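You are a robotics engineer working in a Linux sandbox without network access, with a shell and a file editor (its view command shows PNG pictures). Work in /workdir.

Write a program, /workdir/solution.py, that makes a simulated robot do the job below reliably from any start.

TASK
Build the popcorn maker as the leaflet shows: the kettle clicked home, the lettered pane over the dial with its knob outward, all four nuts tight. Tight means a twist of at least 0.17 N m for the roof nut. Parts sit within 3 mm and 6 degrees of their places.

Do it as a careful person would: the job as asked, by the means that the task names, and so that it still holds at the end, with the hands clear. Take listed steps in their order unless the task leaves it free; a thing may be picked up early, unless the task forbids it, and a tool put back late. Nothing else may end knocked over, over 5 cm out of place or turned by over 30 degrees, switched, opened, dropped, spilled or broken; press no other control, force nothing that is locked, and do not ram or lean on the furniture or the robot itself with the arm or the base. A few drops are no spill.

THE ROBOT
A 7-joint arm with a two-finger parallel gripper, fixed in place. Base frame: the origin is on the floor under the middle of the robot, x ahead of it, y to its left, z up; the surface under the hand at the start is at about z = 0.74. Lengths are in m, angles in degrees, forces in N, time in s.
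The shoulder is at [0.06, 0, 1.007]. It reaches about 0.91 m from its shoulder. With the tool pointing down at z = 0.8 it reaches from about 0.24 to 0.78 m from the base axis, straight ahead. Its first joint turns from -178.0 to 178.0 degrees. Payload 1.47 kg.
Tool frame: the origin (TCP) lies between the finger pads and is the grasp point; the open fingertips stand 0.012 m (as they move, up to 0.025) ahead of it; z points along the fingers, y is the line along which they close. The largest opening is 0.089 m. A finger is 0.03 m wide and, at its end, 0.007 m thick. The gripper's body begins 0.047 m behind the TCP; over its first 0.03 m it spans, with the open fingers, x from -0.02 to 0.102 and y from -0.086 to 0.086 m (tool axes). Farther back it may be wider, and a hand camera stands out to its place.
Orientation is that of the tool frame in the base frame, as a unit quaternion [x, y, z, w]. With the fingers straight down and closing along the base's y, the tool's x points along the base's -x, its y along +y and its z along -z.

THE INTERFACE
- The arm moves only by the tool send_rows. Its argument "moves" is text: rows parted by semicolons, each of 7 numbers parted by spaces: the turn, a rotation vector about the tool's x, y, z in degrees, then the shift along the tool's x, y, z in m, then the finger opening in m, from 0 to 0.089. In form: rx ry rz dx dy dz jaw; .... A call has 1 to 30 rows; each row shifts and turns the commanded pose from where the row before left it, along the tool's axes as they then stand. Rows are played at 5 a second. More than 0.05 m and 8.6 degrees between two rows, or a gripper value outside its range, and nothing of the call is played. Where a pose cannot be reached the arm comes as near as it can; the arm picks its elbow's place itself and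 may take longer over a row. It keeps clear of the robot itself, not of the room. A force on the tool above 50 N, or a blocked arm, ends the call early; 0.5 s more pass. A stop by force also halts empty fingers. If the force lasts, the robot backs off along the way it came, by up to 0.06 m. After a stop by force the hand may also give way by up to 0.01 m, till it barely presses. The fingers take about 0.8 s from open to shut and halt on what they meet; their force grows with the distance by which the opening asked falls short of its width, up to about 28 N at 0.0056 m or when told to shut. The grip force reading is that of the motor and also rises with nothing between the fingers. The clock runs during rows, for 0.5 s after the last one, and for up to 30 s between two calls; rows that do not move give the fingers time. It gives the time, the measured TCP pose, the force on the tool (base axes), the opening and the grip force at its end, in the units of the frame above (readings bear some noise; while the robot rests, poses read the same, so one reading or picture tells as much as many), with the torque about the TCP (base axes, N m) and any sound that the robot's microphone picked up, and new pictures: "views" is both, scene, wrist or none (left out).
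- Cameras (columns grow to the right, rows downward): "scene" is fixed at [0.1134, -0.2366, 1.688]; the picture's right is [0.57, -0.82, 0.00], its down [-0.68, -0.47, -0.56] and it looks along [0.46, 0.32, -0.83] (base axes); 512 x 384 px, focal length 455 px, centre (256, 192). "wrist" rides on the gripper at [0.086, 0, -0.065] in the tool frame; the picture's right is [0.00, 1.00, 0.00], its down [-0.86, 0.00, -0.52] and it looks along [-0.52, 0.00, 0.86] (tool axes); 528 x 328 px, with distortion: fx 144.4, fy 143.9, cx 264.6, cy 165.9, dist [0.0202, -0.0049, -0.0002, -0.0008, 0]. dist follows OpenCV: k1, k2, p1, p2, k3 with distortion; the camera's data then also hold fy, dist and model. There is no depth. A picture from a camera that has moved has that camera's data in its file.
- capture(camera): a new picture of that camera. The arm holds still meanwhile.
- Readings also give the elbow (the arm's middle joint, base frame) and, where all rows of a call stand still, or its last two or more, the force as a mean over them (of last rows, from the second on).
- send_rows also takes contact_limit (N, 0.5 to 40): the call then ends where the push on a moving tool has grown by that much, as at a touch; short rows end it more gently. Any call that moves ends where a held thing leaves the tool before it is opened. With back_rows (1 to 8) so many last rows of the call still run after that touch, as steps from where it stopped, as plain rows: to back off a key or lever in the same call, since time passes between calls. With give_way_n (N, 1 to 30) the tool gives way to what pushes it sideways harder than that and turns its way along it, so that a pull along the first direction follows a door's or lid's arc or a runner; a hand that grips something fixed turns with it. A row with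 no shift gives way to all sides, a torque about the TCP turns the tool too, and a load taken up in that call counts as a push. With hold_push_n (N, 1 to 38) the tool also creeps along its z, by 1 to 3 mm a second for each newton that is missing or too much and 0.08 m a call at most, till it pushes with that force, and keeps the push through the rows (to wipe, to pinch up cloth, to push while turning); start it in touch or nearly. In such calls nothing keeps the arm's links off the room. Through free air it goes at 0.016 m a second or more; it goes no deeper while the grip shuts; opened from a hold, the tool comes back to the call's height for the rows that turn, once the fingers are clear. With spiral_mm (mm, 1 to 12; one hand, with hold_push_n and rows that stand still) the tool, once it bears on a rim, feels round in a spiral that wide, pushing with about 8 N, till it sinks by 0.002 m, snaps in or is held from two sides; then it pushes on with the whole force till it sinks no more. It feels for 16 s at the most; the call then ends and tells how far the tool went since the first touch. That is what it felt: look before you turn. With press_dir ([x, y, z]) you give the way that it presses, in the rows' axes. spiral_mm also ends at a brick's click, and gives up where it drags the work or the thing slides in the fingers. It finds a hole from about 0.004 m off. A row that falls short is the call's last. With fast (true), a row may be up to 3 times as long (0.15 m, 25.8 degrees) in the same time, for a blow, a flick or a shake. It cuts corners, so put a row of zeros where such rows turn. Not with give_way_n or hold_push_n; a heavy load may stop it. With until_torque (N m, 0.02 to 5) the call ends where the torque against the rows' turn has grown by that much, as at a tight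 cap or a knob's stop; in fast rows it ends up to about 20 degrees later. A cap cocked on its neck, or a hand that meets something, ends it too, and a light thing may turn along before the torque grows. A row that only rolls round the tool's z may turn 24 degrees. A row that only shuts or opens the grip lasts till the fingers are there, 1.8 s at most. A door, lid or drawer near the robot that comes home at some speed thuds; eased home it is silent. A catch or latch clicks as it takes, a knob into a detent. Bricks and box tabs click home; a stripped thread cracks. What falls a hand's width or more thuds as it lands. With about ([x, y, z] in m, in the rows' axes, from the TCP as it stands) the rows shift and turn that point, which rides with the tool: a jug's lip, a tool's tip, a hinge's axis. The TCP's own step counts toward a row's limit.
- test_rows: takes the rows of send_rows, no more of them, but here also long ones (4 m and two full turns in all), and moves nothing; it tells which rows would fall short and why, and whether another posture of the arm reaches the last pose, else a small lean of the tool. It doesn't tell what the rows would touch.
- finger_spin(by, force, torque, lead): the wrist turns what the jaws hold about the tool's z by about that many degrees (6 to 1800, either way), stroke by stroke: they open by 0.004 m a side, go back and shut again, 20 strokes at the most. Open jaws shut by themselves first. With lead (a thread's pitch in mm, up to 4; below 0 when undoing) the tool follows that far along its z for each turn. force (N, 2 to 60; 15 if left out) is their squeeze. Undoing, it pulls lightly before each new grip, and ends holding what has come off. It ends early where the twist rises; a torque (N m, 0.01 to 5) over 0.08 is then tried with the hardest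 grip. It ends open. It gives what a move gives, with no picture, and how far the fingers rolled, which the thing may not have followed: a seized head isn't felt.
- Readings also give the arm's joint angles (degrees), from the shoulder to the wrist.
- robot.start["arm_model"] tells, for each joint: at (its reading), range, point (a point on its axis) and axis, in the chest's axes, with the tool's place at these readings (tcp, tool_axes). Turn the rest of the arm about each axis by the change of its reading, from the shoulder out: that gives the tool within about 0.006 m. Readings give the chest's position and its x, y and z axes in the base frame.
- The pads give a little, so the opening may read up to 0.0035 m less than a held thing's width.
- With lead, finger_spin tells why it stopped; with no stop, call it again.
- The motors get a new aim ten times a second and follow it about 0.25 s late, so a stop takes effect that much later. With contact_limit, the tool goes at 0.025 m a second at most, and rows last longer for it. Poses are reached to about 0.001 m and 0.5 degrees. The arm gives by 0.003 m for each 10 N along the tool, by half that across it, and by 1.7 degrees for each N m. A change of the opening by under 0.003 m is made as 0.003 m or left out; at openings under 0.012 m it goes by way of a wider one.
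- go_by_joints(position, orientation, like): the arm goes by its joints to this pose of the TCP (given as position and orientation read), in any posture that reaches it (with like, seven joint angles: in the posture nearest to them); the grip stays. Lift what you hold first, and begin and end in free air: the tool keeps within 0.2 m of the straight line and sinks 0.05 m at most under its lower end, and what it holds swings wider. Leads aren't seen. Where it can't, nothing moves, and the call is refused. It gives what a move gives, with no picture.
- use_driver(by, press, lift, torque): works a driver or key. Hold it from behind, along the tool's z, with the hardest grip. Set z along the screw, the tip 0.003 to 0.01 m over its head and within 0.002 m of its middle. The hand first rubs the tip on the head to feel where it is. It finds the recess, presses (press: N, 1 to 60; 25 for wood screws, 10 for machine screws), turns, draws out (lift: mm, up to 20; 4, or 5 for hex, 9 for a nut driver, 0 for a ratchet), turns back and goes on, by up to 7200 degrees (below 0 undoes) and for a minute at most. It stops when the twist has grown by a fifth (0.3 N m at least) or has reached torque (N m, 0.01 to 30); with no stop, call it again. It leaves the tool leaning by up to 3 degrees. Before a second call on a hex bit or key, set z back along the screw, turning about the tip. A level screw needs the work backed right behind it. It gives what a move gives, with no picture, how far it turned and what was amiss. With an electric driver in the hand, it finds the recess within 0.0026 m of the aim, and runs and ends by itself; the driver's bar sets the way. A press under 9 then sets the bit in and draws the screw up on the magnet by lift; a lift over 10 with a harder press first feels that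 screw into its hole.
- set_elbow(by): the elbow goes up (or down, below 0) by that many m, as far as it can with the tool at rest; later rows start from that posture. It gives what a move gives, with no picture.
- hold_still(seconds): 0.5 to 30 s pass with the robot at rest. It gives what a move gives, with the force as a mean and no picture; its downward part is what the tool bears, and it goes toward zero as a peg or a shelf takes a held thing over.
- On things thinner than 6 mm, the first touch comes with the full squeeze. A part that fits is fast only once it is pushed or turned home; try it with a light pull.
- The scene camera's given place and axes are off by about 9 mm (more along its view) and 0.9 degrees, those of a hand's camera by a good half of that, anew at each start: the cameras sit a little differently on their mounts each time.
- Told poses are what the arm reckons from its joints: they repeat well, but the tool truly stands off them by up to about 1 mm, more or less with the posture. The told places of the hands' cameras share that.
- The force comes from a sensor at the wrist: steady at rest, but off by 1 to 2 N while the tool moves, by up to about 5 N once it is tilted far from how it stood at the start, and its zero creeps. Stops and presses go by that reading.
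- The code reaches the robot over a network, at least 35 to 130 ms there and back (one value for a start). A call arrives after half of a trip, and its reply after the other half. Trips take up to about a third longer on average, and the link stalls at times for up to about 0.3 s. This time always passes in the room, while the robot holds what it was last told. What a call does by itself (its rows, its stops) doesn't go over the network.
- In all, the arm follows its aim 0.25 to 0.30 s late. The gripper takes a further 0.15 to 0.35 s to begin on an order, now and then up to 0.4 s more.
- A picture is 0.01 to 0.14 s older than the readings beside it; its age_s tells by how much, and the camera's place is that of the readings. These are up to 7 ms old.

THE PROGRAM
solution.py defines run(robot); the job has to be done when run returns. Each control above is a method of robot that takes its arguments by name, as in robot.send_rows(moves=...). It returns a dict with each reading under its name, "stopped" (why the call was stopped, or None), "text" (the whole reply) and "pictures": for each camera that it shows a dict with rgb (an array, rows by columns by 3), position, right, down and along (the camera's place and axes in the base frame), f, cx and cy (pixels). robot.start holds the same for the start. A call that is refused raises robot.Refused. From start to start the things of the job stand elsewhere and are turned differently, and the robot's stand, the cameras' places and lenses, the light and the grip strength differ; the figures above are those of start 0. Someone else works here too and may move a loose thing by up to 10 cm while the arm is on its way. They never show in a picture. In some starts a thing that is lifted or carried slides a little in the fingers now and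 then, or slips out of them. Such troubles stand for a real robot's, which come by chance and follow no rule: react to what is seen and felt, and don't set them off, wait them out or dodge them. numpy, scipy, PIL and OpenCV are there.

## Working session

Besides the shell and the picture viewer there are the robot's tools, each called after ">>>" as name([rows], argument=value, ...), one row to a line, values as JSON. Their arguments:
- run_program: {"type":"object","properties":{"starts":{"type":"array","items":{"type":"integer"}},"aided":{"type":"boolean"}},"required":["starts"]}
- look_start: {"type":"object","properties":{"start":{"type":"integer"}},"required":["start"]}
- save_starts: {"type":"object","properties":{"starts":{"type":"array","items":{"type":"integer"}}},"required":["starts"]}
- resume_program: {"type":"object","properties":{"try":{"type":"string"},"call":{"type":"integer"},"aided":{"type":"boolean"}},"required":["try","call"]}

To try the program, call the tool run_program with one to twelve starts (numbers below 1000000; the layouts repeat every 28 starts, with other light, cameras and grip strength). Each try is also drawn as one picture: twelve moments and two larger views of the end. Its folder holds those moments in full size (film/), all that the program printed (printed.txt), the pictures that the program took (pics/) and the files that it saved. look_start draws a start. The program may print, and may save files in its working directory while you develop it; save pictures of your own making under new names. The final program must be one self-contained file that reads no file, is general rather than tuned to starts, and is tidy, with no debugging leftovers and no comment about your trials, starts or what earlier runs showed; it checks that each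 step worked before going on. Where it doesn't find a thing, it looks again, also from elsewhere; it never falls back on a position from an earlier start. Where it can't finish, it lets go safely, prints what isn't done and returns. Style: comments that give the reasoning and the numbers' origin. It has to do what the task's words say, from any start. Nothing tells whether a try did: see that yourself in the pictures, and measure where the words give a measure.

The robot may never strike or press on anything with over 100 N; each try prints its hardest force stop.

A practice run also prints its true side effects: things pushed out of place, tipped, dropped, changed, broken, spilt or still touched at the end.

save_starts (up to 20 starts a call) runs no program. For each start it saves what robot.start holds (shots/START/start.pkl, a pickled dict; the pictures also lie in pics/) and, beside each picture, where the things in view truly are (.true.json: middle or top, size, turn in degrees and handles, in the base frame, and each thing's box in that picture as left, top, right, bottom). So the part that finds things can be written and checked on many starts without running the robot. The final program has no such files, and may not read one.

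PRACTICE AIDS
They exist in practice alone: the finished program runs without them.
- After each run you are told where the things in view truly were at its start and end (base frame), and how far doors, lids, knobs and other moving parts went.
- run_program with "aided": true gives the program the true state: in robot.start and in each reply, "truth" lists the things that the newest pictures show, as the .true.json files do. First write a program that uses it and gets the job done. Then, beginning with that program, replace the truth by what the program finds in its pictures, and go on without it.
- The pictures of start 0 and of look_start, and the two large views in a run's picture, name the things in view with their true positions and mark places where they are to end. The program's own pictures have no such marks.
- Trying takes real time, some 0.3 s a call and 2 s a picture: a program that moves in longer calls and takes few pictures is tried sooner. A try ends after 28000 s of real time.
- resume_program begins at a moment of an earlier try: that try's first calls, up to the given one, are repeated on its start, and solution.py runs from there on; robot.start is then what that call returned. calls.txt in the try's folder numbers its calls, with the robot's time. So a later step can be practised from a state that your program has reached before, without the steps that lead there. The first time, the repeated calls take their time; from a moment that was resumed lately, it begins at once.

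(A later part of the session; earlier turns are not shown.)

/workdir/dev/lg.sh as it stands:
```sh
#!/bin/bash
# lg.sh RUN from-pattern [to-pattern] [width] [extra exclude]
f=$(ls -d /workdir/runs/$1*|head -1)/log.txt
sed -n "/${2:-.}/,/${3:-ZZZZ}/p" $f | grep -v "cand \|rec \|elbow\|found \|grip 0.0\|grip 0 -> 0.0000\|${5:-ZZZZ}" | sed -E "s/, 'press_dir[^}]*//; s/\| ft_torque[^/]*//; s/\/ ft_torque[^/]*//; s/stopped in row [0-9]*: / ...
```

>>> run_program(starts=[114,115,117,118,123,124,136,138], aided=true)

```text
start 114: the program ran to its end; ended at 2272 s after 892 calls; force stops 0; side effects: none; picture: runs/026_start114/film.png
truly, at the start (base frame, m): popcorn maker base middle [0.664, -0.06, 0.839], turned -90.0 degrees; popcorn catcher middle [0.635, 0.104, 0.76], turned -76.0 degrees; kernel stirrer middle [0.414, -0.145, 0.756], turned -92.0 degrees; kettle lid middle [0.56, -0.243, 0.759], turned 16.0 degrees; corner post middle [0.523, 0.325, 0.81], turned -90.0 degrees; corner post middle [0.523, 0.255, 0.81], turned -90.0 degrees; corner post middle [0.523, 0.185, 0.81], turned -90.0 degrees; corner post middle [0.523, 0.115, 0.81], turned -90.0 degrees; side pane middle [0.726, -0.38, 0.807], turned -90.0 degrees; side pane middle [0.661, -0.38, 0.807], turned -90.0 degrees; side pane middle [0.596, -0.38, 0.807], turned -90.0 degrees; hatch pane middle [0.525, -0.38, 0.807], turned -90.0 degrees; popcorn maker roof middle [0.663, 0.31, 0.767], turned -103.0 degrees; popping kettle middle [0.728, -0.213, 0.772], turned 158.0 degrees; roof nut middle [0.468, -0.16, 0.749], turned -46.0 degrees; roof nut middle [0.405, -0.07, 0.749], turned -68.0 degrees
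truly, at the end (base frame, m): popcorn maker base middle [0.624, -0.055, 0.839], turned -90.0 degrees; popcorn catcher middle [0.628, -0.055, 0.81], turned -90.0 degrees; corner post middle [0.563, 0.01, 0.856], turned -90.0 degrees; corner post middle [0.562, -0.12, 0.856], turned -91.0 degrees; corner post middle [0.692, -0.121, 0.856], turned -92.0 degrees; corner post middle [0.693, 0.009, 0.856], turned -89.0 degrees; side pane middle [0.628, 0.01, 0.857], turned 0.0 degrees; side pane middle [0.628, -0.12, 0.857], turned 0.0 degrees; side pane middle [0.693, -0.056, 0.857], turned -90.0 degrees; hatch pane middle [0.556, -0.055, 0.857], turned -90.0 degrees; popcorn maker roof middle [0.627, -0.055, 0.937], turned 180.0 degrees; popping kettle middle [0.628, -0.055, 0.85], turned 166.0 degrees; roof nut middle [0.692, -0.121, 0.932], turned 68.0 degrees; roof nut middle [0.562, -0.12, 0.932], turned -82.0 degrees; roof nut middle [0.563, 0.01, 0.932], turned -101.0 degrees; roof nut middle [0.693, 0.009, 0.932], turned 55.0 degrees
Mishap: a part slipped out of the fingers.
Mishap: a part slipped out of the fingers.
Mishap: the hand cannot get at the nut.
Mishap: the hand cannot get at the nut.
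The popcorn maker is built.

start 115: the program ran to its end; ended at 1809 s after 722 calls; force stops 0; side effects: none; picture: runs/026_start115/film.png
truly, at the start (base frame, m): popcorn maker base middle [0.664, 0.04, 0.839], turned -90.0 degrees; popcorn catcher middle [0.707, 0.206, 0.76], turned 171.0 degrees; kernel stirrer middle [0.511, 0.062, 0.764], turned 162.0 degrees; kettle lid middle [0.61, -0.173, 0.759], turned 2.0 degrees; corner post middle [0.523, 0.425, 0.81], turned -90.0 degrees; corner post middle [0.523, 0.355, 0.81], turned -90.0 degrees; corner post middle [0.523, 0.285, 0.81], turned -90.0 degrees; corner post middle [0.523, 0.215, 0.81], turned -90.0 degrees; side pane middle [0.726, -0.28, 0.807], turned -90.0 degrees; side pane middle [0.661, -0.28, 0.807], turned -90.0 degrees; side pane middle [0.596, -0.28, 0.807], turned -90.0 degrees; hatch pane middle [0.525, -0.28, 0.807], turned -90.0 degrees; popcorn maker roof middle [0.668, 0.403, 0.767], turned -74.0 degrees; popping kettle middle [0.755, -0.15, 0.772], turned 25.0 degrees; roof nut middle [0.463, -0.079, 0.752], turned 90.0 degrees; roof nut middle [0.36, 0.237, 0.749], turned -148.0 degrees
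truly, at the end (base frame, m): popcorn maker base middle [0.629, 0.037, 0.839], turned -91.0 degrees; popcorn catcher middle [0.632, 0.038, 0.81], turned 89.0 degrees; corner post middle [0.568, 0.103, 0.856], turned -90.0 degrees; corner post middle [0.567, -0.027, 0.856], turned -89.0 degrees; corner post middle [0.697, -0.029, 0.856], turned -91.0 degrees; corner post middle [0.699, 0.101, 0.856], turned -90.0 degrees; side pane middle [0.633, -0.028, 0.857], turned -1.0 degrees; side pane middle [0.634, 0.103, 0.857], turned -1.0 degrees; side pane middle [0.698, 0.037, 0.857], turned 89.0 degrees; hatch pane middle [0.561, 0.038, 0.857], turned -91.0 degrees; popcorn maker roof middle [0.633, 0.037, 0.937], turned -90.0 degrees; roof nut middle [0.568, 0.103, 0.932], turned -116.0 degrees; roof nut middle [0.698, 0.101, 0.932], turned 152.0 degrees; roof nut middle [0.697, -0.029, 0.932], turned -26.0 degrees; roof nut middle [0.567, -0.027, 0.932], turned -175.0 degrees; popcorn maker board middle [0.623, 0.04, 0.756], turned -90.0 degrees
The popcorn maker is built.

start 117: the program ran to its end; ended at 1974 s after 795 calls; force stops 0; side effects: none; picture: runs/026_start117/film.png
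truly, at the start (base frame, m): popcorn maker base middle [0.644, 0.042, 0.839], turned -90.0 degrees; popcorn catcher middle [0.591, 0.198, 0.76], turned -99.0 degrees; kernel stirrer middle [0.408, 0.131, 0.756], turned -65.0 degrees; kettle lid middle [0.544, -0.093, 0.759], turned 76.0 degrees; corner post middle [0.501, 0.426, 0.81], turned -90.0 degrees; corner post middle [0.501, 0.356, 0.81], turned -90.0 degrees; corner post middle [0.502, 0.286, 0.81], turned -90.0 degrees; corner post middle [0.502, 0.216, 0.81], turned -90.0 degrees; side pane middle [0.707, -0.278, 0.807], turned -90.0 degrees; side pane middle [0.642, -0.278, 0.807], turned -90.0 degrees; side pane middle [0.577, -0.279, 0.807], turned -90.0 degrees; hatch pane middle [0.505, -0.279, 0.807], turned -90.0 degrees; popcorn maker roof middle [0.646, 0.377, 0.767], turned -90.0 degrees; popping kettle middle [0.757, -0.133, 0.769], turned 14.0 degrees; roof nut middle [0.504, 0.036, 0.757], turned -13.0 degrees; roof nut middle [0.468, -0.066, 0.757], turned -75.0 degrees
truly, at the end (base frame, m): popcorn maker base middle [0.627, 0.041, 0.839], turned -90.0 degrees; popcorn catcher middle [0.631, 0.041, 0.81], turned -90.0 degrees; corner post middle [0.566, 0.106, 0.856], turned -90.0 degrees; corner post middle [0.566, -0.024, 0.856], turned -89.0 degrees; corner post middle [0.697, -0.024, 0.856], turned -90.0 degrees; corner post middle [0.696, 0.106, 0.856], turned -90.0 degrees; side pane middle [0.632, 0.106, 0.857], turned 0.0 degrees; side pane middle [0.696, 0.041, 0.857], turned 90.0 degrees; hatch pane middle [0.56, 0.041, 0.857], turned -90.0 degrees; popcorn maker roof middle [0.632, 0.041, 0.937], turned -90.0 degrees; roof nut middle [0.696, -0.024, 0.932], turned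 -177.0 degrees; roof nut middle [0.696, 0.106, 0.932], turned -75.0 degrees; roof nut middle [0.566, 0.106, 0.932], turned -2.0 degrees; roof nut middle [0.566, -0.024, 0.932], turned 130.0 degrees; popcorn maker board middle [0.603, 0.042, 0.756], turned -90.0 degrees; popcorn maker leaflet middle [0.875, 0.258, 0.873], turned -89.0 degrees
Mishap: the base is no longer where it was.
Mishap: no nut was found.
The popcorn maker is built.

start 118: the program ran to its end; ended at 1881 s after 846 calls; force stops 5, the hardest at 50 N; side effects: none; picture: runs/026_start118/film.png
truly, at the start (base frame, m): popcorn maker base middle [0.664, -0.06, 0.839], turned -90.0 degrees; popcorn catcher middle [0.71, 0.114, 0.76], turned -176.0 degrees; kernel stirrer middle [0.337, -0.147, 0.756], turned -79.0 degrees; kettle lid middle [0.567, -0.259, 0.759], turned -101.0 degrees; corner post middle [0.523, 0.325, 0.81], turned -90.0 degrees; corner post middle [0.523, 0.255, 0.81], turned -90.0 degrees; corner post middle [0.523, 0.185, 0.81], turned -90.0 degrees; corner post middle [0.523, 0.115, 0.81], turned -90.0 degrees; side pane middle [0.726, -0.38, 0.807], turned -90.0 degrees; side pane middle [0.661, -0.38, 0.807], turned -90.0 degrees; side pane middle [0.596, -0.38, 0.807], turned -90.0 degrees; hatch pane middle [0.525, -0.38, 0.807], turned -90.0 degrees; popcorn maker roof middle [0.668, 0.275, 0.767], turned -90.0 degrees; popping kettle middle [0.701, -0.186, 0.772], turned 84.0 degrees; roof nut middle [0.459, -0.026, 0.753], turned -93.0 degrees; roof nut middle [0.464, -0.169, 0.752], turned -87.0 degrees
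truly, at the end (base frame, m): popcorn maker base middle [0.624, -0.055, 0.839], turned -90.0 degrees; popcorn catcher middle [0.628, -0.055, 0.81], turned -180.0 degrees; corner post middle [0.563, 0.01, 0.856], turned -90.0 degrees; corner post middle [0.563, -0.12, 0.856], turned -89.0 degrees; corner post middle [0.693, 0.01, 0.856], turned -88.0 degrees; side pane middle [0.629, 0.01, 0.857], turned 0.0 degrees; side pane middle [0.629, -0.12, 0.857], turned 0.0 degrees; side pane middle [0.694, -0.054, 0.857], turned -90.0 degrees; hatch pane middle [0.556, -0.056, 0.857], turned -90.0 degrees; popcorn maker roof middle [0.628, -0.055, 0.937], turned -90.0 degrees; popping kettle middle [0.628, -0.055, 0.85], turned 136.0 degrees; roof nut middle [0.459, -0.026, 0.753], turned -93.0 degrees; roof nut middle [0.563, 0.01, 0.932], turned 16.0 degrees; roof nut middle [0.693, 0.01, 0.932], turned 79.0 degrees; roof nut middle [0.442, -0.078, 0.749], turned 160.0 degrees; popcorn maker board middle [0.623, -0.06, 0.756], turned -90.0 degrees
Mishap: the catcher is no longer where it was.
Mishap: a part slipped out of the fingers.
Mishap: a part slipped out of the fingers.
Mishap: a move was stopped: stopped in row 23: the force on the tool passed its limit at 50 N (the readings are from after the stop); the commanded pose is now the measured one.
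Mishap: a move was stopped: stopped in row 23: the force on the tool passed its limit at 50 N (the readings are from after the stop); the commanded pose is now the measured one.
Mishap: a move was stopped: stopped in row 23: the force on the tool passed its limit at 50 N (the readings are from after the stop); the commanded pose is now the measured one.
Mishap: a move was stopped: stopped in row 23: the force on the tool passed its limit at 50 N (the readings are from after the stop); the commanded pose is now the measured one.
Mishap: a move was stopped: stopped in row 23: the force on the tool passed its limit at 50 N (the readings are from after the stop); the commanded pose is now the measured one.
Not built in: 2 nut.

start 123: the program ran to its end; ended at 1647 s after 939 calls; force stops 0; side effects: none; picture: runs/026_start123/film.png
truly, at the start (base frame, m): popcorn maker base middle [0.664, -0.01, 0.839], turned -90.0 degrees; popcorn catcher middle [0.671, 0.207, 0.76], turned -60.0 degrees; kernel stirrer middle [0.357, -0.348, 0.756], turned 38.0 degrees; kettle lid middle [0.614, -0.147, 0.759], turned 25.0 degrees; corner post middle [0.523, 0.375, 0.81], turned -90.0 degrees; corner post middle [0.523, 0.305, 0.81], turned -90.0 degrees; corner post middle [0.523, 0.235, 0.81], turned -90.0 degrees; corner post middle [0.523, 0.165, 0.81], turned -90.0 degrees; side pane middle [0.726, -0.33, 0.807], turned -90.0 degrees; side pane middle [0.661, -0.33, 0.807], turned -90.0 degrees; side pane middle [0.596, -0.33, 0.807], turned -90.0 degrees; hatch pane middle [0.525, -0.33, 0.807], turned -90.0 degrees; popcorn maker roof middle [0.662, 0.396, 0.767], turned 74.0 degrees; popping kettle middle [0.775, -0.185, 0.769], turned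 156.0 degrees; roof nut middle [0.515, -0.085, 0.757], turned -43.0 degrees; roof nut middle [0.472, 0.255, 0.752], turned 152.0 degrees
truly, at the end (base frame, m): popcorn maker base middle [0.631, -0.011, 0.839], turned -91.0 degrees; popcorn catcher middle [0.636, -0.01, 0.81], turned -92.0 degrees; kettle lid middle [0.635, -0.01, 0.88], turned 39.0 degrees; corner post middle [0.57, 0.055, 0.856], turned -90.0 degrees; corner post middle [0.569, -0.075, 0.856], turned -92.0 degrees; corner post middle [0.7, -0.077, 0.856], turned -90.0 degrees; corner post middle [0.701, 0.054, 0.856], turned -89.0 degrees; side pane middle [0.635, 0.054, 0.857], turned -1.0 degrees; side pane middle [0.635, -0.076, 0.857], turned -1.0 degrees; side pane middle [0.64, -0.01, 0.894], turned -5.0 degrees; hatch pane middle [0.522, -0.33, 0.807], turned -90.0 degrees; popcorn maker roof middle [0.662, 0.396, 0.767], turned 74.0 degrees; popping kettle middle [0.635, -0.011, 0.85], turned -154.0 degrees; roof nut middle [0.515, -0.085, 0.757], turned -43.0 degrees; roof nut middle [0.472, 0.255, 0.752], turned 152.0 degrees; roof nut middle [0.316, 0.073, 0.749], turned 16.0 degrees
Mishap: the arm does not reach a pose.
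Mishap: no side pane was found.
Mishap: no side pane was found.
Mishap: no side pane was found.
Mishap: no side pane was found.
Not built in: 1 side pane, 1 lettered pane, 1 roof, 4 nut.

start 124: the program ran to its end; ended at 2007 s after 765 calls; force stops 0; side effects: none; picture: runs/026_start124/film.png
truly, at the start (base frame, m): popcorn maker base middle [0.664, 0.058, 0.839], turned -90.0 degrees; popcorn catcher middle [0.633, 0.271, 0.76], turned -114.0 degrees; kernel stirrer middle [0.528, -0.029, 0.764], turned -21.0 degrees; kettle lid middle [0.589, -0.149, 0.759], turned -137.0 degrees; corner post middle [0.52, 0.442, 0.81], turned -90.0 degrees; corner post middle [0.521, 0.372, 0.81], turned -90.0 degrees; corner post middle [0.521, 0.302, 0.81], turned -90.0 degrees; corner post middle [0.522, 0.232, 0.81], turned -90.0 degrees; side pane middle [0.728, -0.262, 0.807], turned -90.0 degrees; side pane middle [0.663, -0.262, 0.807], turned -90.0 degrees; side pane middle [0.598, -0.263, 0.807], turned -90.0 degrees; hatch pane middle [0.527, -0.263, 0.807], turned -90.0 degrees; popcorn maker roof middle [0.676, 0.446, 0.767], turned -175.0 degrees; popping kettle middle [0.744, -0.155, 0.772], turned -72.0 degrees; roof nut middle [0.39, 0.075, 0.749], turned -139.0 degrees; roof nut middle [0.532, 0.152, 0.757], turned -176.0 degrees
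truly, at the end (base frame, m): popcorn maker base middle [0.627, 0.055, 0.839], turned -90.0 degrees; popcorn catcher middle [0.631, 0.055, 0.81], turned 180.0 degrees; corner post middle [0.566, 0.119, 0.856], turned -89.0 degrees; corner post middle [0.566, -0.011, 0.856], turned -90.0 degrees; corner post middle [0.696, -0.01, 0.856], turned -90.0 degrees; corner post middle [0.696, 0.12, 0.856], turned -88.0 degrees; side pane middle [0.632, -0.01, 0.857], turned 0.0 degrees; side pane middle [0.631, 0.12, 0.857], turned 0.0 degrees; side pane middle [0.696, 0.055, 0.857], turned 90.0 degrees; hatch pane middle [0.56, 0.054, 0.857], turned -90.0 degrees; popcorn maker roof middle [0.632, 0.055, 0.937], turned -180.0 degrees; popping kettle middle [0.631, 0.055, 0.85], turned -13.0 degrees; roof nut middle [0.695, 0.12, 0.932], turned 130.0 degrees; roof nut middle [0.696, -0.01, 0.932], turned -3.0 degrees; roof nut middle [0.565, 0.119, 0.932], turned 87.0 degrees; roof nut middle [0.566, -0.011, 0.932], turned 58.0 degrees
Mishap: the nut is no longer where it was.
Mishap: the nut is no longer where it was.
Mishap: a part slipped out of the fingers.
The popcorn maker is built.

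start 136: the program ran to its end; ended at 1710 s after 653 calls; force stops 0; side effects: none; picture: runs/026_start136/film.png
truly, at the start (base frame, m): popcorn maker base middle [0.664, 0.14, 0.839], turned -90.0 degrees; popcorn catcher middle [0.678, 0.31, 0.76], turned -90.0 degrees; kernel stirrer middle [0.376, -0.106, 0.756], turned -111.0 degrees; kettle lid middle [0.589, -0.06, 0.759], turned -8.0 degrees; corner post middle [0.523, 0.525, 0.81], turned -90.0 degrees; corner post middle [0.523, 0.455, 0.81], turned -90.0 degrees; corner post middle [0.523, 0.385, 0.81], turned -90.0 degrees; corner post middle [0.523, 0.315, 0.81], turned -90.0 degrees; side pane middle [0.726, -0.18, 0.807], turned -90.0 degrees; side pane middle [0.661, -0.18, 0.807], turned -90.0 degrees; side pane middle [0.596, -0.18, 0.807], turned -90.0 degrees; hatch pane middle [0.525, -0.18, 0.807], turned -90.0 degrees; popcorn maker roof middle [0.668, 0.475, 0.767], turned -90.0 degrees; popping kettle middle [0.684, -0.074, 0.772], turned -97.0 degrees; roof nut middle [0.422, 0.097, 0.749], turned -119.0 degrees; roof nut middle [0.381, 0.207, 0.749], turned -5.0 degrees
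truly, at the end (base frame, m): popcorn maker base middle [0.619, 0.129, 0.839], turned -90.0 degrees; popcorn catcher middle [0.623, 0.128, 0.81], turned 180.0 degrees; corner post middle [0.689, 0.064, 0.856], turned -177.0 degrees; corner post middle [0.558, 0.194, 0.856], turned -89.0 degrees; corner post middle [0.558, 0.064, 0.856], turned -88.0 degrees; corner post middle [0.688, 0.194, 0.856], turned -92.0 degrees; side pane middle [0.622, 0.194, 0.857], turned 0.0 degrees; side pane middle [0.688, 0.129, 0.857], turned 90.0 degrees; hatch pane middle [0.552, 0.128, 0.857], turned -90.0 degrees; popcorn maker roof middle [0.624, 0.129, 0.937], turned -89.0 degrees; popping kettle middle [0.623, 0.129, 0.85], turned 8.0 degrees; roof nut middle [0.688, 0.194, 0.932], turned -148.0 degrees; roof nut middle [0.559, 0.063, 0.932], turned -57.0 degrees; roof nut middle [0.558, 0.193, 0.932], turned 28.0 degrees; roof nut middle [0.689, 0.064, 0.932], turned -64.0 degrees; popcorn maker board middle [0.623, 0.14, 0.756], turned -90.0 degrees
The popcorn maker is built.

start 138: the program ran to its end; ended at 1799 s after 684 calls; force stops 0; side effects: none; picture: runs/026_start138/film.png
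truly, at the start (base frame, m): popcorn maker base middle [0.665, 0.049, 0.839], turned -173.0 degrees; popcorn catcher middle [0.728, 0.26, 0.76], turned -90.0 degrees; kernel stirrer middle [0.481, 0.069, 0.756], turned -2.0 degrees; kettle lid middle [0.655, -0.114, 0.759], turned 152.0 degrees; corner post middle [0.573, 0.475, 0.81], turned -90.0 degrees; corner post middle [0.573, 0.405, 0.81], turned -90.0 degrees; corner post middle [0.573, 0.335, 0.81], turned -90.0 degrees; corner post middle [0.573, 0.265, 0.81], turned -90.0 degrees; side pane middle [0.776, -0.23, 0.807], turned -90.0 degrees; side pane middle [0.711, -0.23, 0.807], turned -90.0 degrees; side pane middle [0.646, -0.23, 0.807], turned -90.0 degrees; hatch pane middle [0.575, -0.23, 0.807], turned -90.0 degrees; popcorn maker roof middle [0.718, 0.425, 0.767], turned -90.0 degrees; popping kettle middle [0.76, -0.105, 0.772], turned 139.0 degrees; roof nut middle [0.466, -0.004, 0.749], turned 153.0 degrees; roof nut middle [0.567, 0.181, 0.757], turned 98.0 degrees
truly, at the end (base frame, m): popcorn maker base middle [0.632, 0.047, 0.839], turned -173.0 degrees; popcorn catcher middle [0.633, 0.043, 0.81], turned -174.0 degrees; corner post middle [0.561, 0.099, 0.856], turned -81.0 degrees; corner post middle [0.577, -0.029, 0.856], turned -82.0 degrees; corner post middle [0.706, -0.014, 0.856], turned -83.0 degrees; corner post middle [0.69, 0.115, 0.856], turned -82.0 degrees; side pane middle [0.698, 0.051, 0.857], turned -83.0 degrees; hatch pane middle [0.625, 0.114, 0.857], turned -173.0 degrees; popcorn maker roof middle [0.633, 0.043, 0.937], turned -83.0 degrees; popping kettle middle [0.633, 0.043, 0.85], turned -169.0 degrees; roof nut middle [0.576, -0.03, 0.932], turned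 165.0 degrees; roof nut middle [0.689, 0.116, 0.932], turned -11.0 degrees; roof nut middle [0.56, 0.099, 0.932], turned 174.0 degrees; roof nut middle [0.705, -0.013, 0.932], turned -94.0 degrees; popcorn maker board middle [0.673, 0.09, 0.756], turned -90.0 degrees; popcorn maker leaflet middle [0.934, 0.315, 0.873], turned -90.0 degrees
The popcorn maker is built.
```

```bash
cd /workdir; bash dev/lg.sh 026_start118 "done 15" "ZZZ" 200 "settle\|\] pane" | head -22; echo; bash dev/lg.sh 026_start123 "done 10" "go_by" 200 "settle\|\] pane" | sed -E 's/\/ out of reach.*/OOR/'| head -30
```

```text
[1650s c734] === done 15 nut
[1664s c741] inspect nut <.4681 -.0266 .7524 yaw -93.1 tilt 90.0> 0.67 [ 2.1 -0. 3.4]
[1664s c741] plan nut <.4681 -.0266 .7524 yaw -93.1 tilt 90.0> inf None
[1664s c741] plan nut <.4681 -.0266 .7524 yaw -93.1 tilt 90.0> 3.75 (<.4571 -.026 .7693 yaw -3.1 tilt 180.0>, <.3797 -.188 .7693 yaw -86.6 tilt 180.0>)
[1670s c742] rows 23 {} off [ 1.5 0.1 43.4] <.4586 -.0259 .8577 yaw -2.7 tilt 179.8> F [-1.6 0.5 2.7] | the force on the tool passed its limit at 50 N (the readings are from a / stops so far: 1, the h
[1670s c742] MISHAP a move was stopped: the force on the tool passed its limit at 50 N (the readings are from after the stop)
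[1672s c743] rows 3 {} off [ 0.6 -0.3 0.1] <.4592 -.0262 .8578 yaw -2.9 tilt 179.7> F [1.1 0. 2. ] | / stops so far: 1, the hardest at 50 N
[1674s c744] rows 7 cl10 off [ 0.3 -0.3 -0.4] <.4589 -.0262 .8873 yaw -2.9 tilt 179.6> F [ 0.2 0. -0.2] / stops so far: 1, the hardest at 50 N
[1676s c745] rows 4 {} off [ 0.5 -0.1 -0.7] <.4591 -.026 .9981 yaw -2.9 tilt 179.9> F [-0.3 0.1 -0.1] / stops so far: 1, the hardest at 50 N
[1677s c746] rows 1 {} off [0.5 0.3 0. ] <.4593 -.0256 .9985 yaw -2.9 tilt 179.9> F [ 0.2 0.1 -0.2] | / stops so far: 1, the hardest at 50 N
[1680s c747] rows 11 {} off [-1. -0.1 0. ] <.4169 -.026 .8079 yaw 32.8 tilt 179.9> F [ 0.3 -0.2 -0.1] / stops so far: 1, the hardest at 50 N
[1685s c749] rows 21 {} off [-0. 0.6 0.3] <.4182 -.0201 .8082 yaw -40.1 tilt 179.6> F [ 0.2 -0.2 -0.1] / stops so far: 1, the hardest at 50 N
[1690s c751] rows 19 {} off [ 0.6 0.3 -0.1] <.4094 .0638 .8078 yaw -93.8 tilt 179.8> F [0.1 0.1 0. ] / stops so far: 1, the hardest at 50 N
[1690s c752] inspect nut <.468 -.0269 .7524 yaw -93.8 tilt 90.0> 0.69 [-0.1 -0.3 0. ]
[1690s c752] plan nut <.468 -.0269 .7524 yaw -93.8 tilt 90.0> inf None
[1690s c752] plan nut <.468 -.0269 .7524 yaw -93.8 tilt 90.0> 3.78 (<.457 -.0262 .7693 yaw -3.8 tilt 180.0>, <.3797 -.188 .7693 yaw -86.6 tilt 180.0>)
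[1696s c753] rows 23 {} off [ 2. -1. 43.7] <.459 -.0272 .858 yaw -3.9 tilt 179.9> F [-1.2 0.3 2. ] | the force on the tool passed its limit at 50 N (the readings are from a / stops so far: 2, the hard
[1696s c753] MISHAP a move was stopped: the force on the tool passed its limit at 50 N (the readings are from after the stop)
[1698s c754] rows 3 {} off [ 0.1 -0.1 0.1] <.4591 -.0273 .8581 yaw -3.8 tilt 179.8> F [0.4 1. 2. ] | / stops so far: 2, the hardest at 50 N
[1700s c755] rows 7 cl10 off [ 0.3 0.4 -0.1] <.4593 -.0268 .8879 yaw -3.9 tilt 179.5> F [ 0.1 -0.1 -0.2] / stops so far: 2, the hardest at 50 N
[1701s c756] rows 4 {} off [ 1.2 0.4 -0.4] <.4602 -.0268 .9984 yaw -3.9 tilt 179.6> F [ 0. 0.1 -0.4] / stops so far: 2, the hardest at 50 N
[1702s c757] rows 1 {} off [ 0.6 0.1 -0.5] <.4602 -.0269 .9983 yaw -3.9 tilt 179.5> F [ 0. 0.2 -0.2] / stops so far: 2, the hardest at 50 N

[755s c461] === done 10 side pane
[766s c468] pane <.5984 -.3299 .748 yaw 90.3 tilt 4.9> [0.5, 0.01] [0. 0.02]
[766s c468] plan side pane <.5984 -.3299 .748 yaw 90.3 tilt 4.9> 3.4 (<.5889 -.3299 .8581 yaw -89.7 tilt 175.1>, <.7003 -.0121 .9084 yaw -90.7 tilt 180.0>)
[775s c473] grip 0 -> .003 24.6 [ 1.3 0.3 -0.5]
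[780s c476] held side pane TRUE [ -0.9 -0.1 -29.8] tilt 0 vs 0
[780s c476] base <.6357 -.0114 .7979 yaw 179.3 tilt 0.0> q 0.71 [ 0.4 -0.1 0. ] -.0200
[782s c478] missed <.7004 -.0299 1.0615 yaw -90.7 tilt 180.0> [.0005 .0025 .0043] [ .4093 -.2456 .0419] [7.2, 44.0, -25.1, 39.3, 17.8, 99.0, 82.2]
[783s c479] missed <.7004 -.0299 1.0615 yaw -90.7 tilt 180.0> [-.0005 .0022 .0043] [ .3288 -.1641 .366 ] [7.4, 43.5, -25.1, 40.2, 17.6, 98.6, 81.7]
[784s c480] missed <.7004 -.0299 1.0615 yaw -90.7 tilt 180.0> [.0003 .0023 .0043] [ .2443 -.7309 .0419] [8.0, 42.8, -25.4, 41.7, 17.4, 97.4, 81.9]
[784s c480] MISHAP the arm does not reach a pose
[785s c482] held side pane TRUE [ -0.7 6.9 -31.7] tilt 7 vs 1
[787s c483] rows 14 {} off [ 43.7 133.6 176.3] <.6421 -.1964 1.058 yaw -91.1 tilt 178.8> F [ 0.1 0.3 -0.3] | the held thing left the tool
[800s c485] rows 28 cl3 off [1.4 1.7 2.7] <.6435 -.1947 .7727 yaw -91.1 tilt 178.8> F [-0.2 0.7 0.1] | CONTACT
[810s c491] go_by_joints {'position': [0.46, 0.2, 1.04], 'orientation': [.9961946980917454, 0.0, .08715574274765815, 0.0], 'like': [26.56505117707799, -10.0, 0.0, 120.0, 0.0, 63.22466038200762, 3.6109
```

View /workdir/runs/026_start118/film.png

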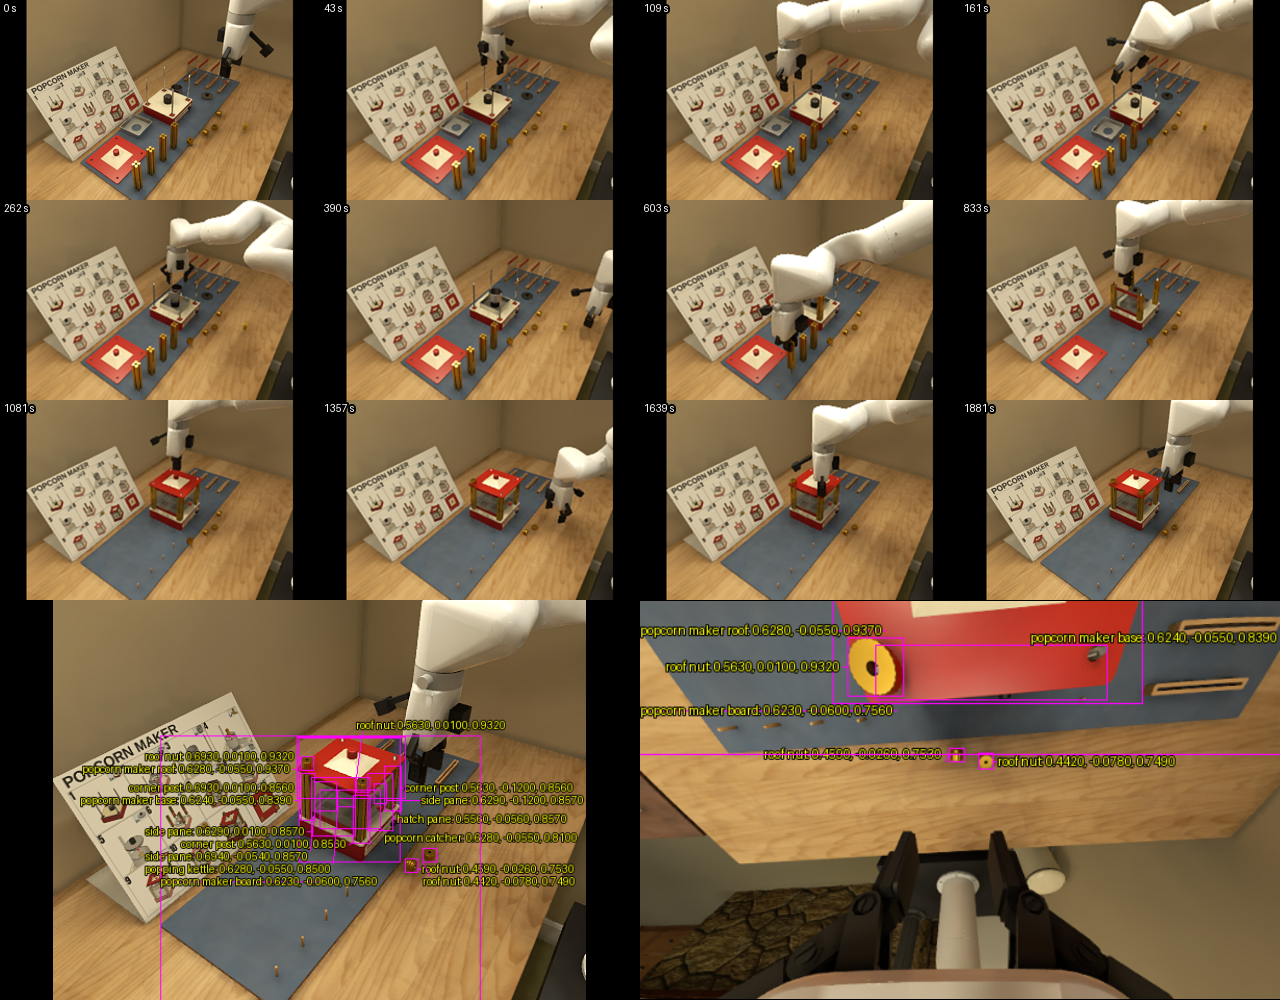

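```bash
cd /workdir && for s in 114 117 124; do echo "== $s"; bash dev/lg.sh 026_start$s "." "ZZZ" 175 "settle\|\] pane\|go_by" | grep -B3 -A2 "MISHAP" | sed -E 's/\/ stops so far.*//' | head -40; done; grep -h "gauge\|entered" runs/026_*/log.txt | sed -E 's/.*\] +//' | paste -sd' ' | sed 's/0000//g; s/000 / /g; s/gauge/\ng/g' | paste -sd'|' | sed 's/entered 0. 0./OK/g'
```

```text
== 114
[957s c515] pregrasp roof 0.83 [0.3 0.4 0. ]
[963s c519] grip 0 -> .0216 28.0000 [0. 0.6 0.3]
[965s c521] rows 5 {} off [ 0.2 -0.1 0.1] <.663 .3097 .827 yaw 46.8 tilt 179.7> F [0.6 0.2 0.2] | the held thing left the tool
[965s c521] MISHAP a part slipped out of the fingers
[983s c531] inspect roof <.6634 .3089 .748 yaw 75.3 tilt 0.0> 0.83 [ 0.7 -0.9 0. ]
[983s c531] plan roof <.6634 .3089 .748 yaw 75.3 tilt 0.0> .0000 (<.6634 .3089 .797 yaw 45.3 tilt 180.0>, <.627 -.0555 .968 yaw -29.9 tilt 180.0>)
--
[1090s c587] pregrasp nut 0.7 [ 0.4 -0.7 0. ]
[1098s c593] grip 0 -> .0248 27.8 [0.4 0.1 1. ]
[1102s c596] rows 15 {} off [-106.8 -81.2 33.8] <.5844 -.0717 1.0207 yaw -6.9 tilt 179.8> F [0.5 0.4 0.2] | the held thing left the tool
[1102s c596] MISHAP a part slipped out of the fingers
[1121s c606] inspect stirrer <.4817 -.159 .744 yaw 90.0 tilt 18.5> 0.06 [ 8.8 1.6 10.1]
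[1146s c625] pane <.5985 -.3756 .748 yaw 90.4 tilt 4.1> [0.0, 0.0] [0. 0.]
--
[1650s c724] inspect nut <.4105 -.0868 .7524 yaw 127.7 tilt 90.0> 0.53 [-0.5 -1.4 3.4]
[1650s c724] plan nut <.4105 -.0868 .7524 yaw 127.7 tilt 90.0> inf None
[1650s c724] plan nut <.4105 -.0868 .7524 yaw 127.7 tilt 90.0> inf None
[1650s c724] MISHAP the hand cannot get at the nut
[1672s c734] inspect nut <.4095 -.0855 .7524 yaw 123.4 tilt 90.0> 0.52 [-0.6 0.7 0. ]
[1672s c734] plan nut <.4095 -.0855 .7524 yaw 123.4 tilt 90.0> inf None
[1672s c734] plan nut <.4095 -.0855 .7524 yaw 123.4 tilt 90.0> inf None
[1672s c734] MISHAP the hand cannot get at the nut
[1700s c756] pane <.5983 -.3853 .748 yaw 89.8 tilt 6.3> [0.0, 0.0] [0. 0.]
[1700s c756] pane <.5331 -.386 .748 yaw 89.9 tilt 5.9> [0.0, 0.0] [0. 0.]
== 117
[961s c565] grip 0 -> .0248 28.1 [0.2 0.2 0.1]
[966s c569] held nut like 0.73 0.78 d [0.2 0.2 0.2] 3.5 TRUE [0.2 0.3 0.4] tilt 0 vs 0
[966s c569] base <.6315 .0405 .7988 yaw 180.0 tilt 0.0> q 0.38 [ 0.7 -0.7 0. ] -.0400
[966s c569] MISHAP the base is no longer where it was
[968s c571] held nut like 0.71 0.74 d [-0.5 0.2 -0.2] 4.5 TRUE [-0.1 -0.2 0.4] tilt 0 vs 0
[972s c573] held nut like 0.65 0.69 d [-0.1 0.3 -0.1] 4.8 TRUE [-0.4 0.5 0.3] tilt 0 vs 0
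--
[1270s c656] pane <.5143 -.2848 .748 yaw 90.0 tilt 3.6> [0.0, 0.0] [0. 0.]
[1270s c656] pane <.7083 -.2822 .748 yaw 90.0 tilt 3.9> [0.0, 0.0] [0. 0.]
[1292s c663] inspect stirrer <.6788 .0725 .7545 yaw 92.2 tilt 90.0> 0.17 [-10.3 -0.8 -6. ]
[1292s c663] MISHAP no nut was found
[1315s c676] inspect nut <.4197 .1654 0.74 yaw -0.0 tilt 0.0> 0.72 [-0.3 -0.4 0. ]
[1315s c676] plan nut <.4197 .1654 0.74 yaw -0.0 tilt 0.0> 0.45 (<.4197 .1654 .7739 yaw 30.0 tilt 180.0>, <.5665 -.0242 .9577 yaw -0.1 tilt 180.0>)
== 124
[89s c36] inspect nut <.5326 .1522 .748 yaw 0.0 tilt 0.0> 0.75 [-0.3 0.1 0. ]
[89s c36] plan nut <.5326 .1522 .748 yaw 0.0 tilt 0.0> 0.11 (<.5326 .1522 .7819 yaw -45.0 tilt 180.0>, <.4601 -.1099 .7739 yaw -15.0 tilt 180.0>)
[95s c38] pregrasp nut 0.01 [0.3 0.1 0. ]
[95s c38] MISHAP the nut is no longer where it was
[100s c41] draw .036 .0062 .0400
[114s c48] inspect stirrer <.5447 .1432 .7545 yaw -119.5 tilt 90.0> 0.01 [-1.6 -1.1 -2.5]
[114s c48] MISHAP the nut is no longer where it was
[142s c70] pane <.6018 -.2626 .748 yaw 90.3 tilt 2.7> [0.74, 0.0] [0. 0.]
[142s c70] pane <.6655 -.2617 .748 yaw 90.1 tilt 1.9> [0.0, 0.0] [0. 0.]
--
[424s c223] pregrasp lid 0.92 [ 0.3 -0.7 0. ]
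[430s c227] grip 0 -> .0156 27.0000 [-0.5 0.4 0.1]
[432s c229] rows 5 {} off [ 1. 0.2 -2.8] <.5901 -.1493 .8128 yaw -60.3 tilt 179.7> F [-0.4 0.4 -0.2] | the held thing left the tool
[432s c229] MISHAP a part slipped out of the fingers
[452s c239] inspect lid <.5883 -.1489 .748 yaw 0.0 tilt 0.0> 0.86 [-0.8 0.6 0. ]
[452s c239] plan lid <.5883 -.1489 .748 yaw 0.0 tilt 0.0> 1.07 (<.5883 -.1489 .7855 yaw -60.0 tilt 180.0>, <.6305 .0547 .9055 yaw -14.7 tilt 180.0>)
|g 1.1 0.2400 OK |g 1. 0.0800 OK |g 0.9 -0.2100 OK |g -2.9 -0.1300 OK |g 0.4 0.1200 OK |g 0.3 0.0600 entered -0.0012 0. |g 0.6 -0.0500 OK |g 0.4 -0.0300 OK |g 0.5 0.0900 OK |g 0.9 0.0800 OK |g 1.1 0.0600 OK |g 0.6 0.2900 OK |g 0.9 -0.0900 OK |g 0.8 -0.0100 OK |g 0.9 0.0500 OK |g 0.8 -0.1800 OK |g -2.7 2.5300 entered -0.0025 0. |g -0.2 0.0200 OK |g -0. -0.0200 OK |g 0.2 -0.2100 OK |g 0.1 0.1400 OK |g 0.1 -0.0900 OK |g -0.3 0.0100 OK |g -0.1 -0.0300 OK |g 0.1 0.1500 OK |g 0.1 -0.2200 OK |g 0.3 -0.3100 OK |g -4.4 -0.1400 OK |g -0. -0.0900 OK |g -6.7 -0.1600 OK
```

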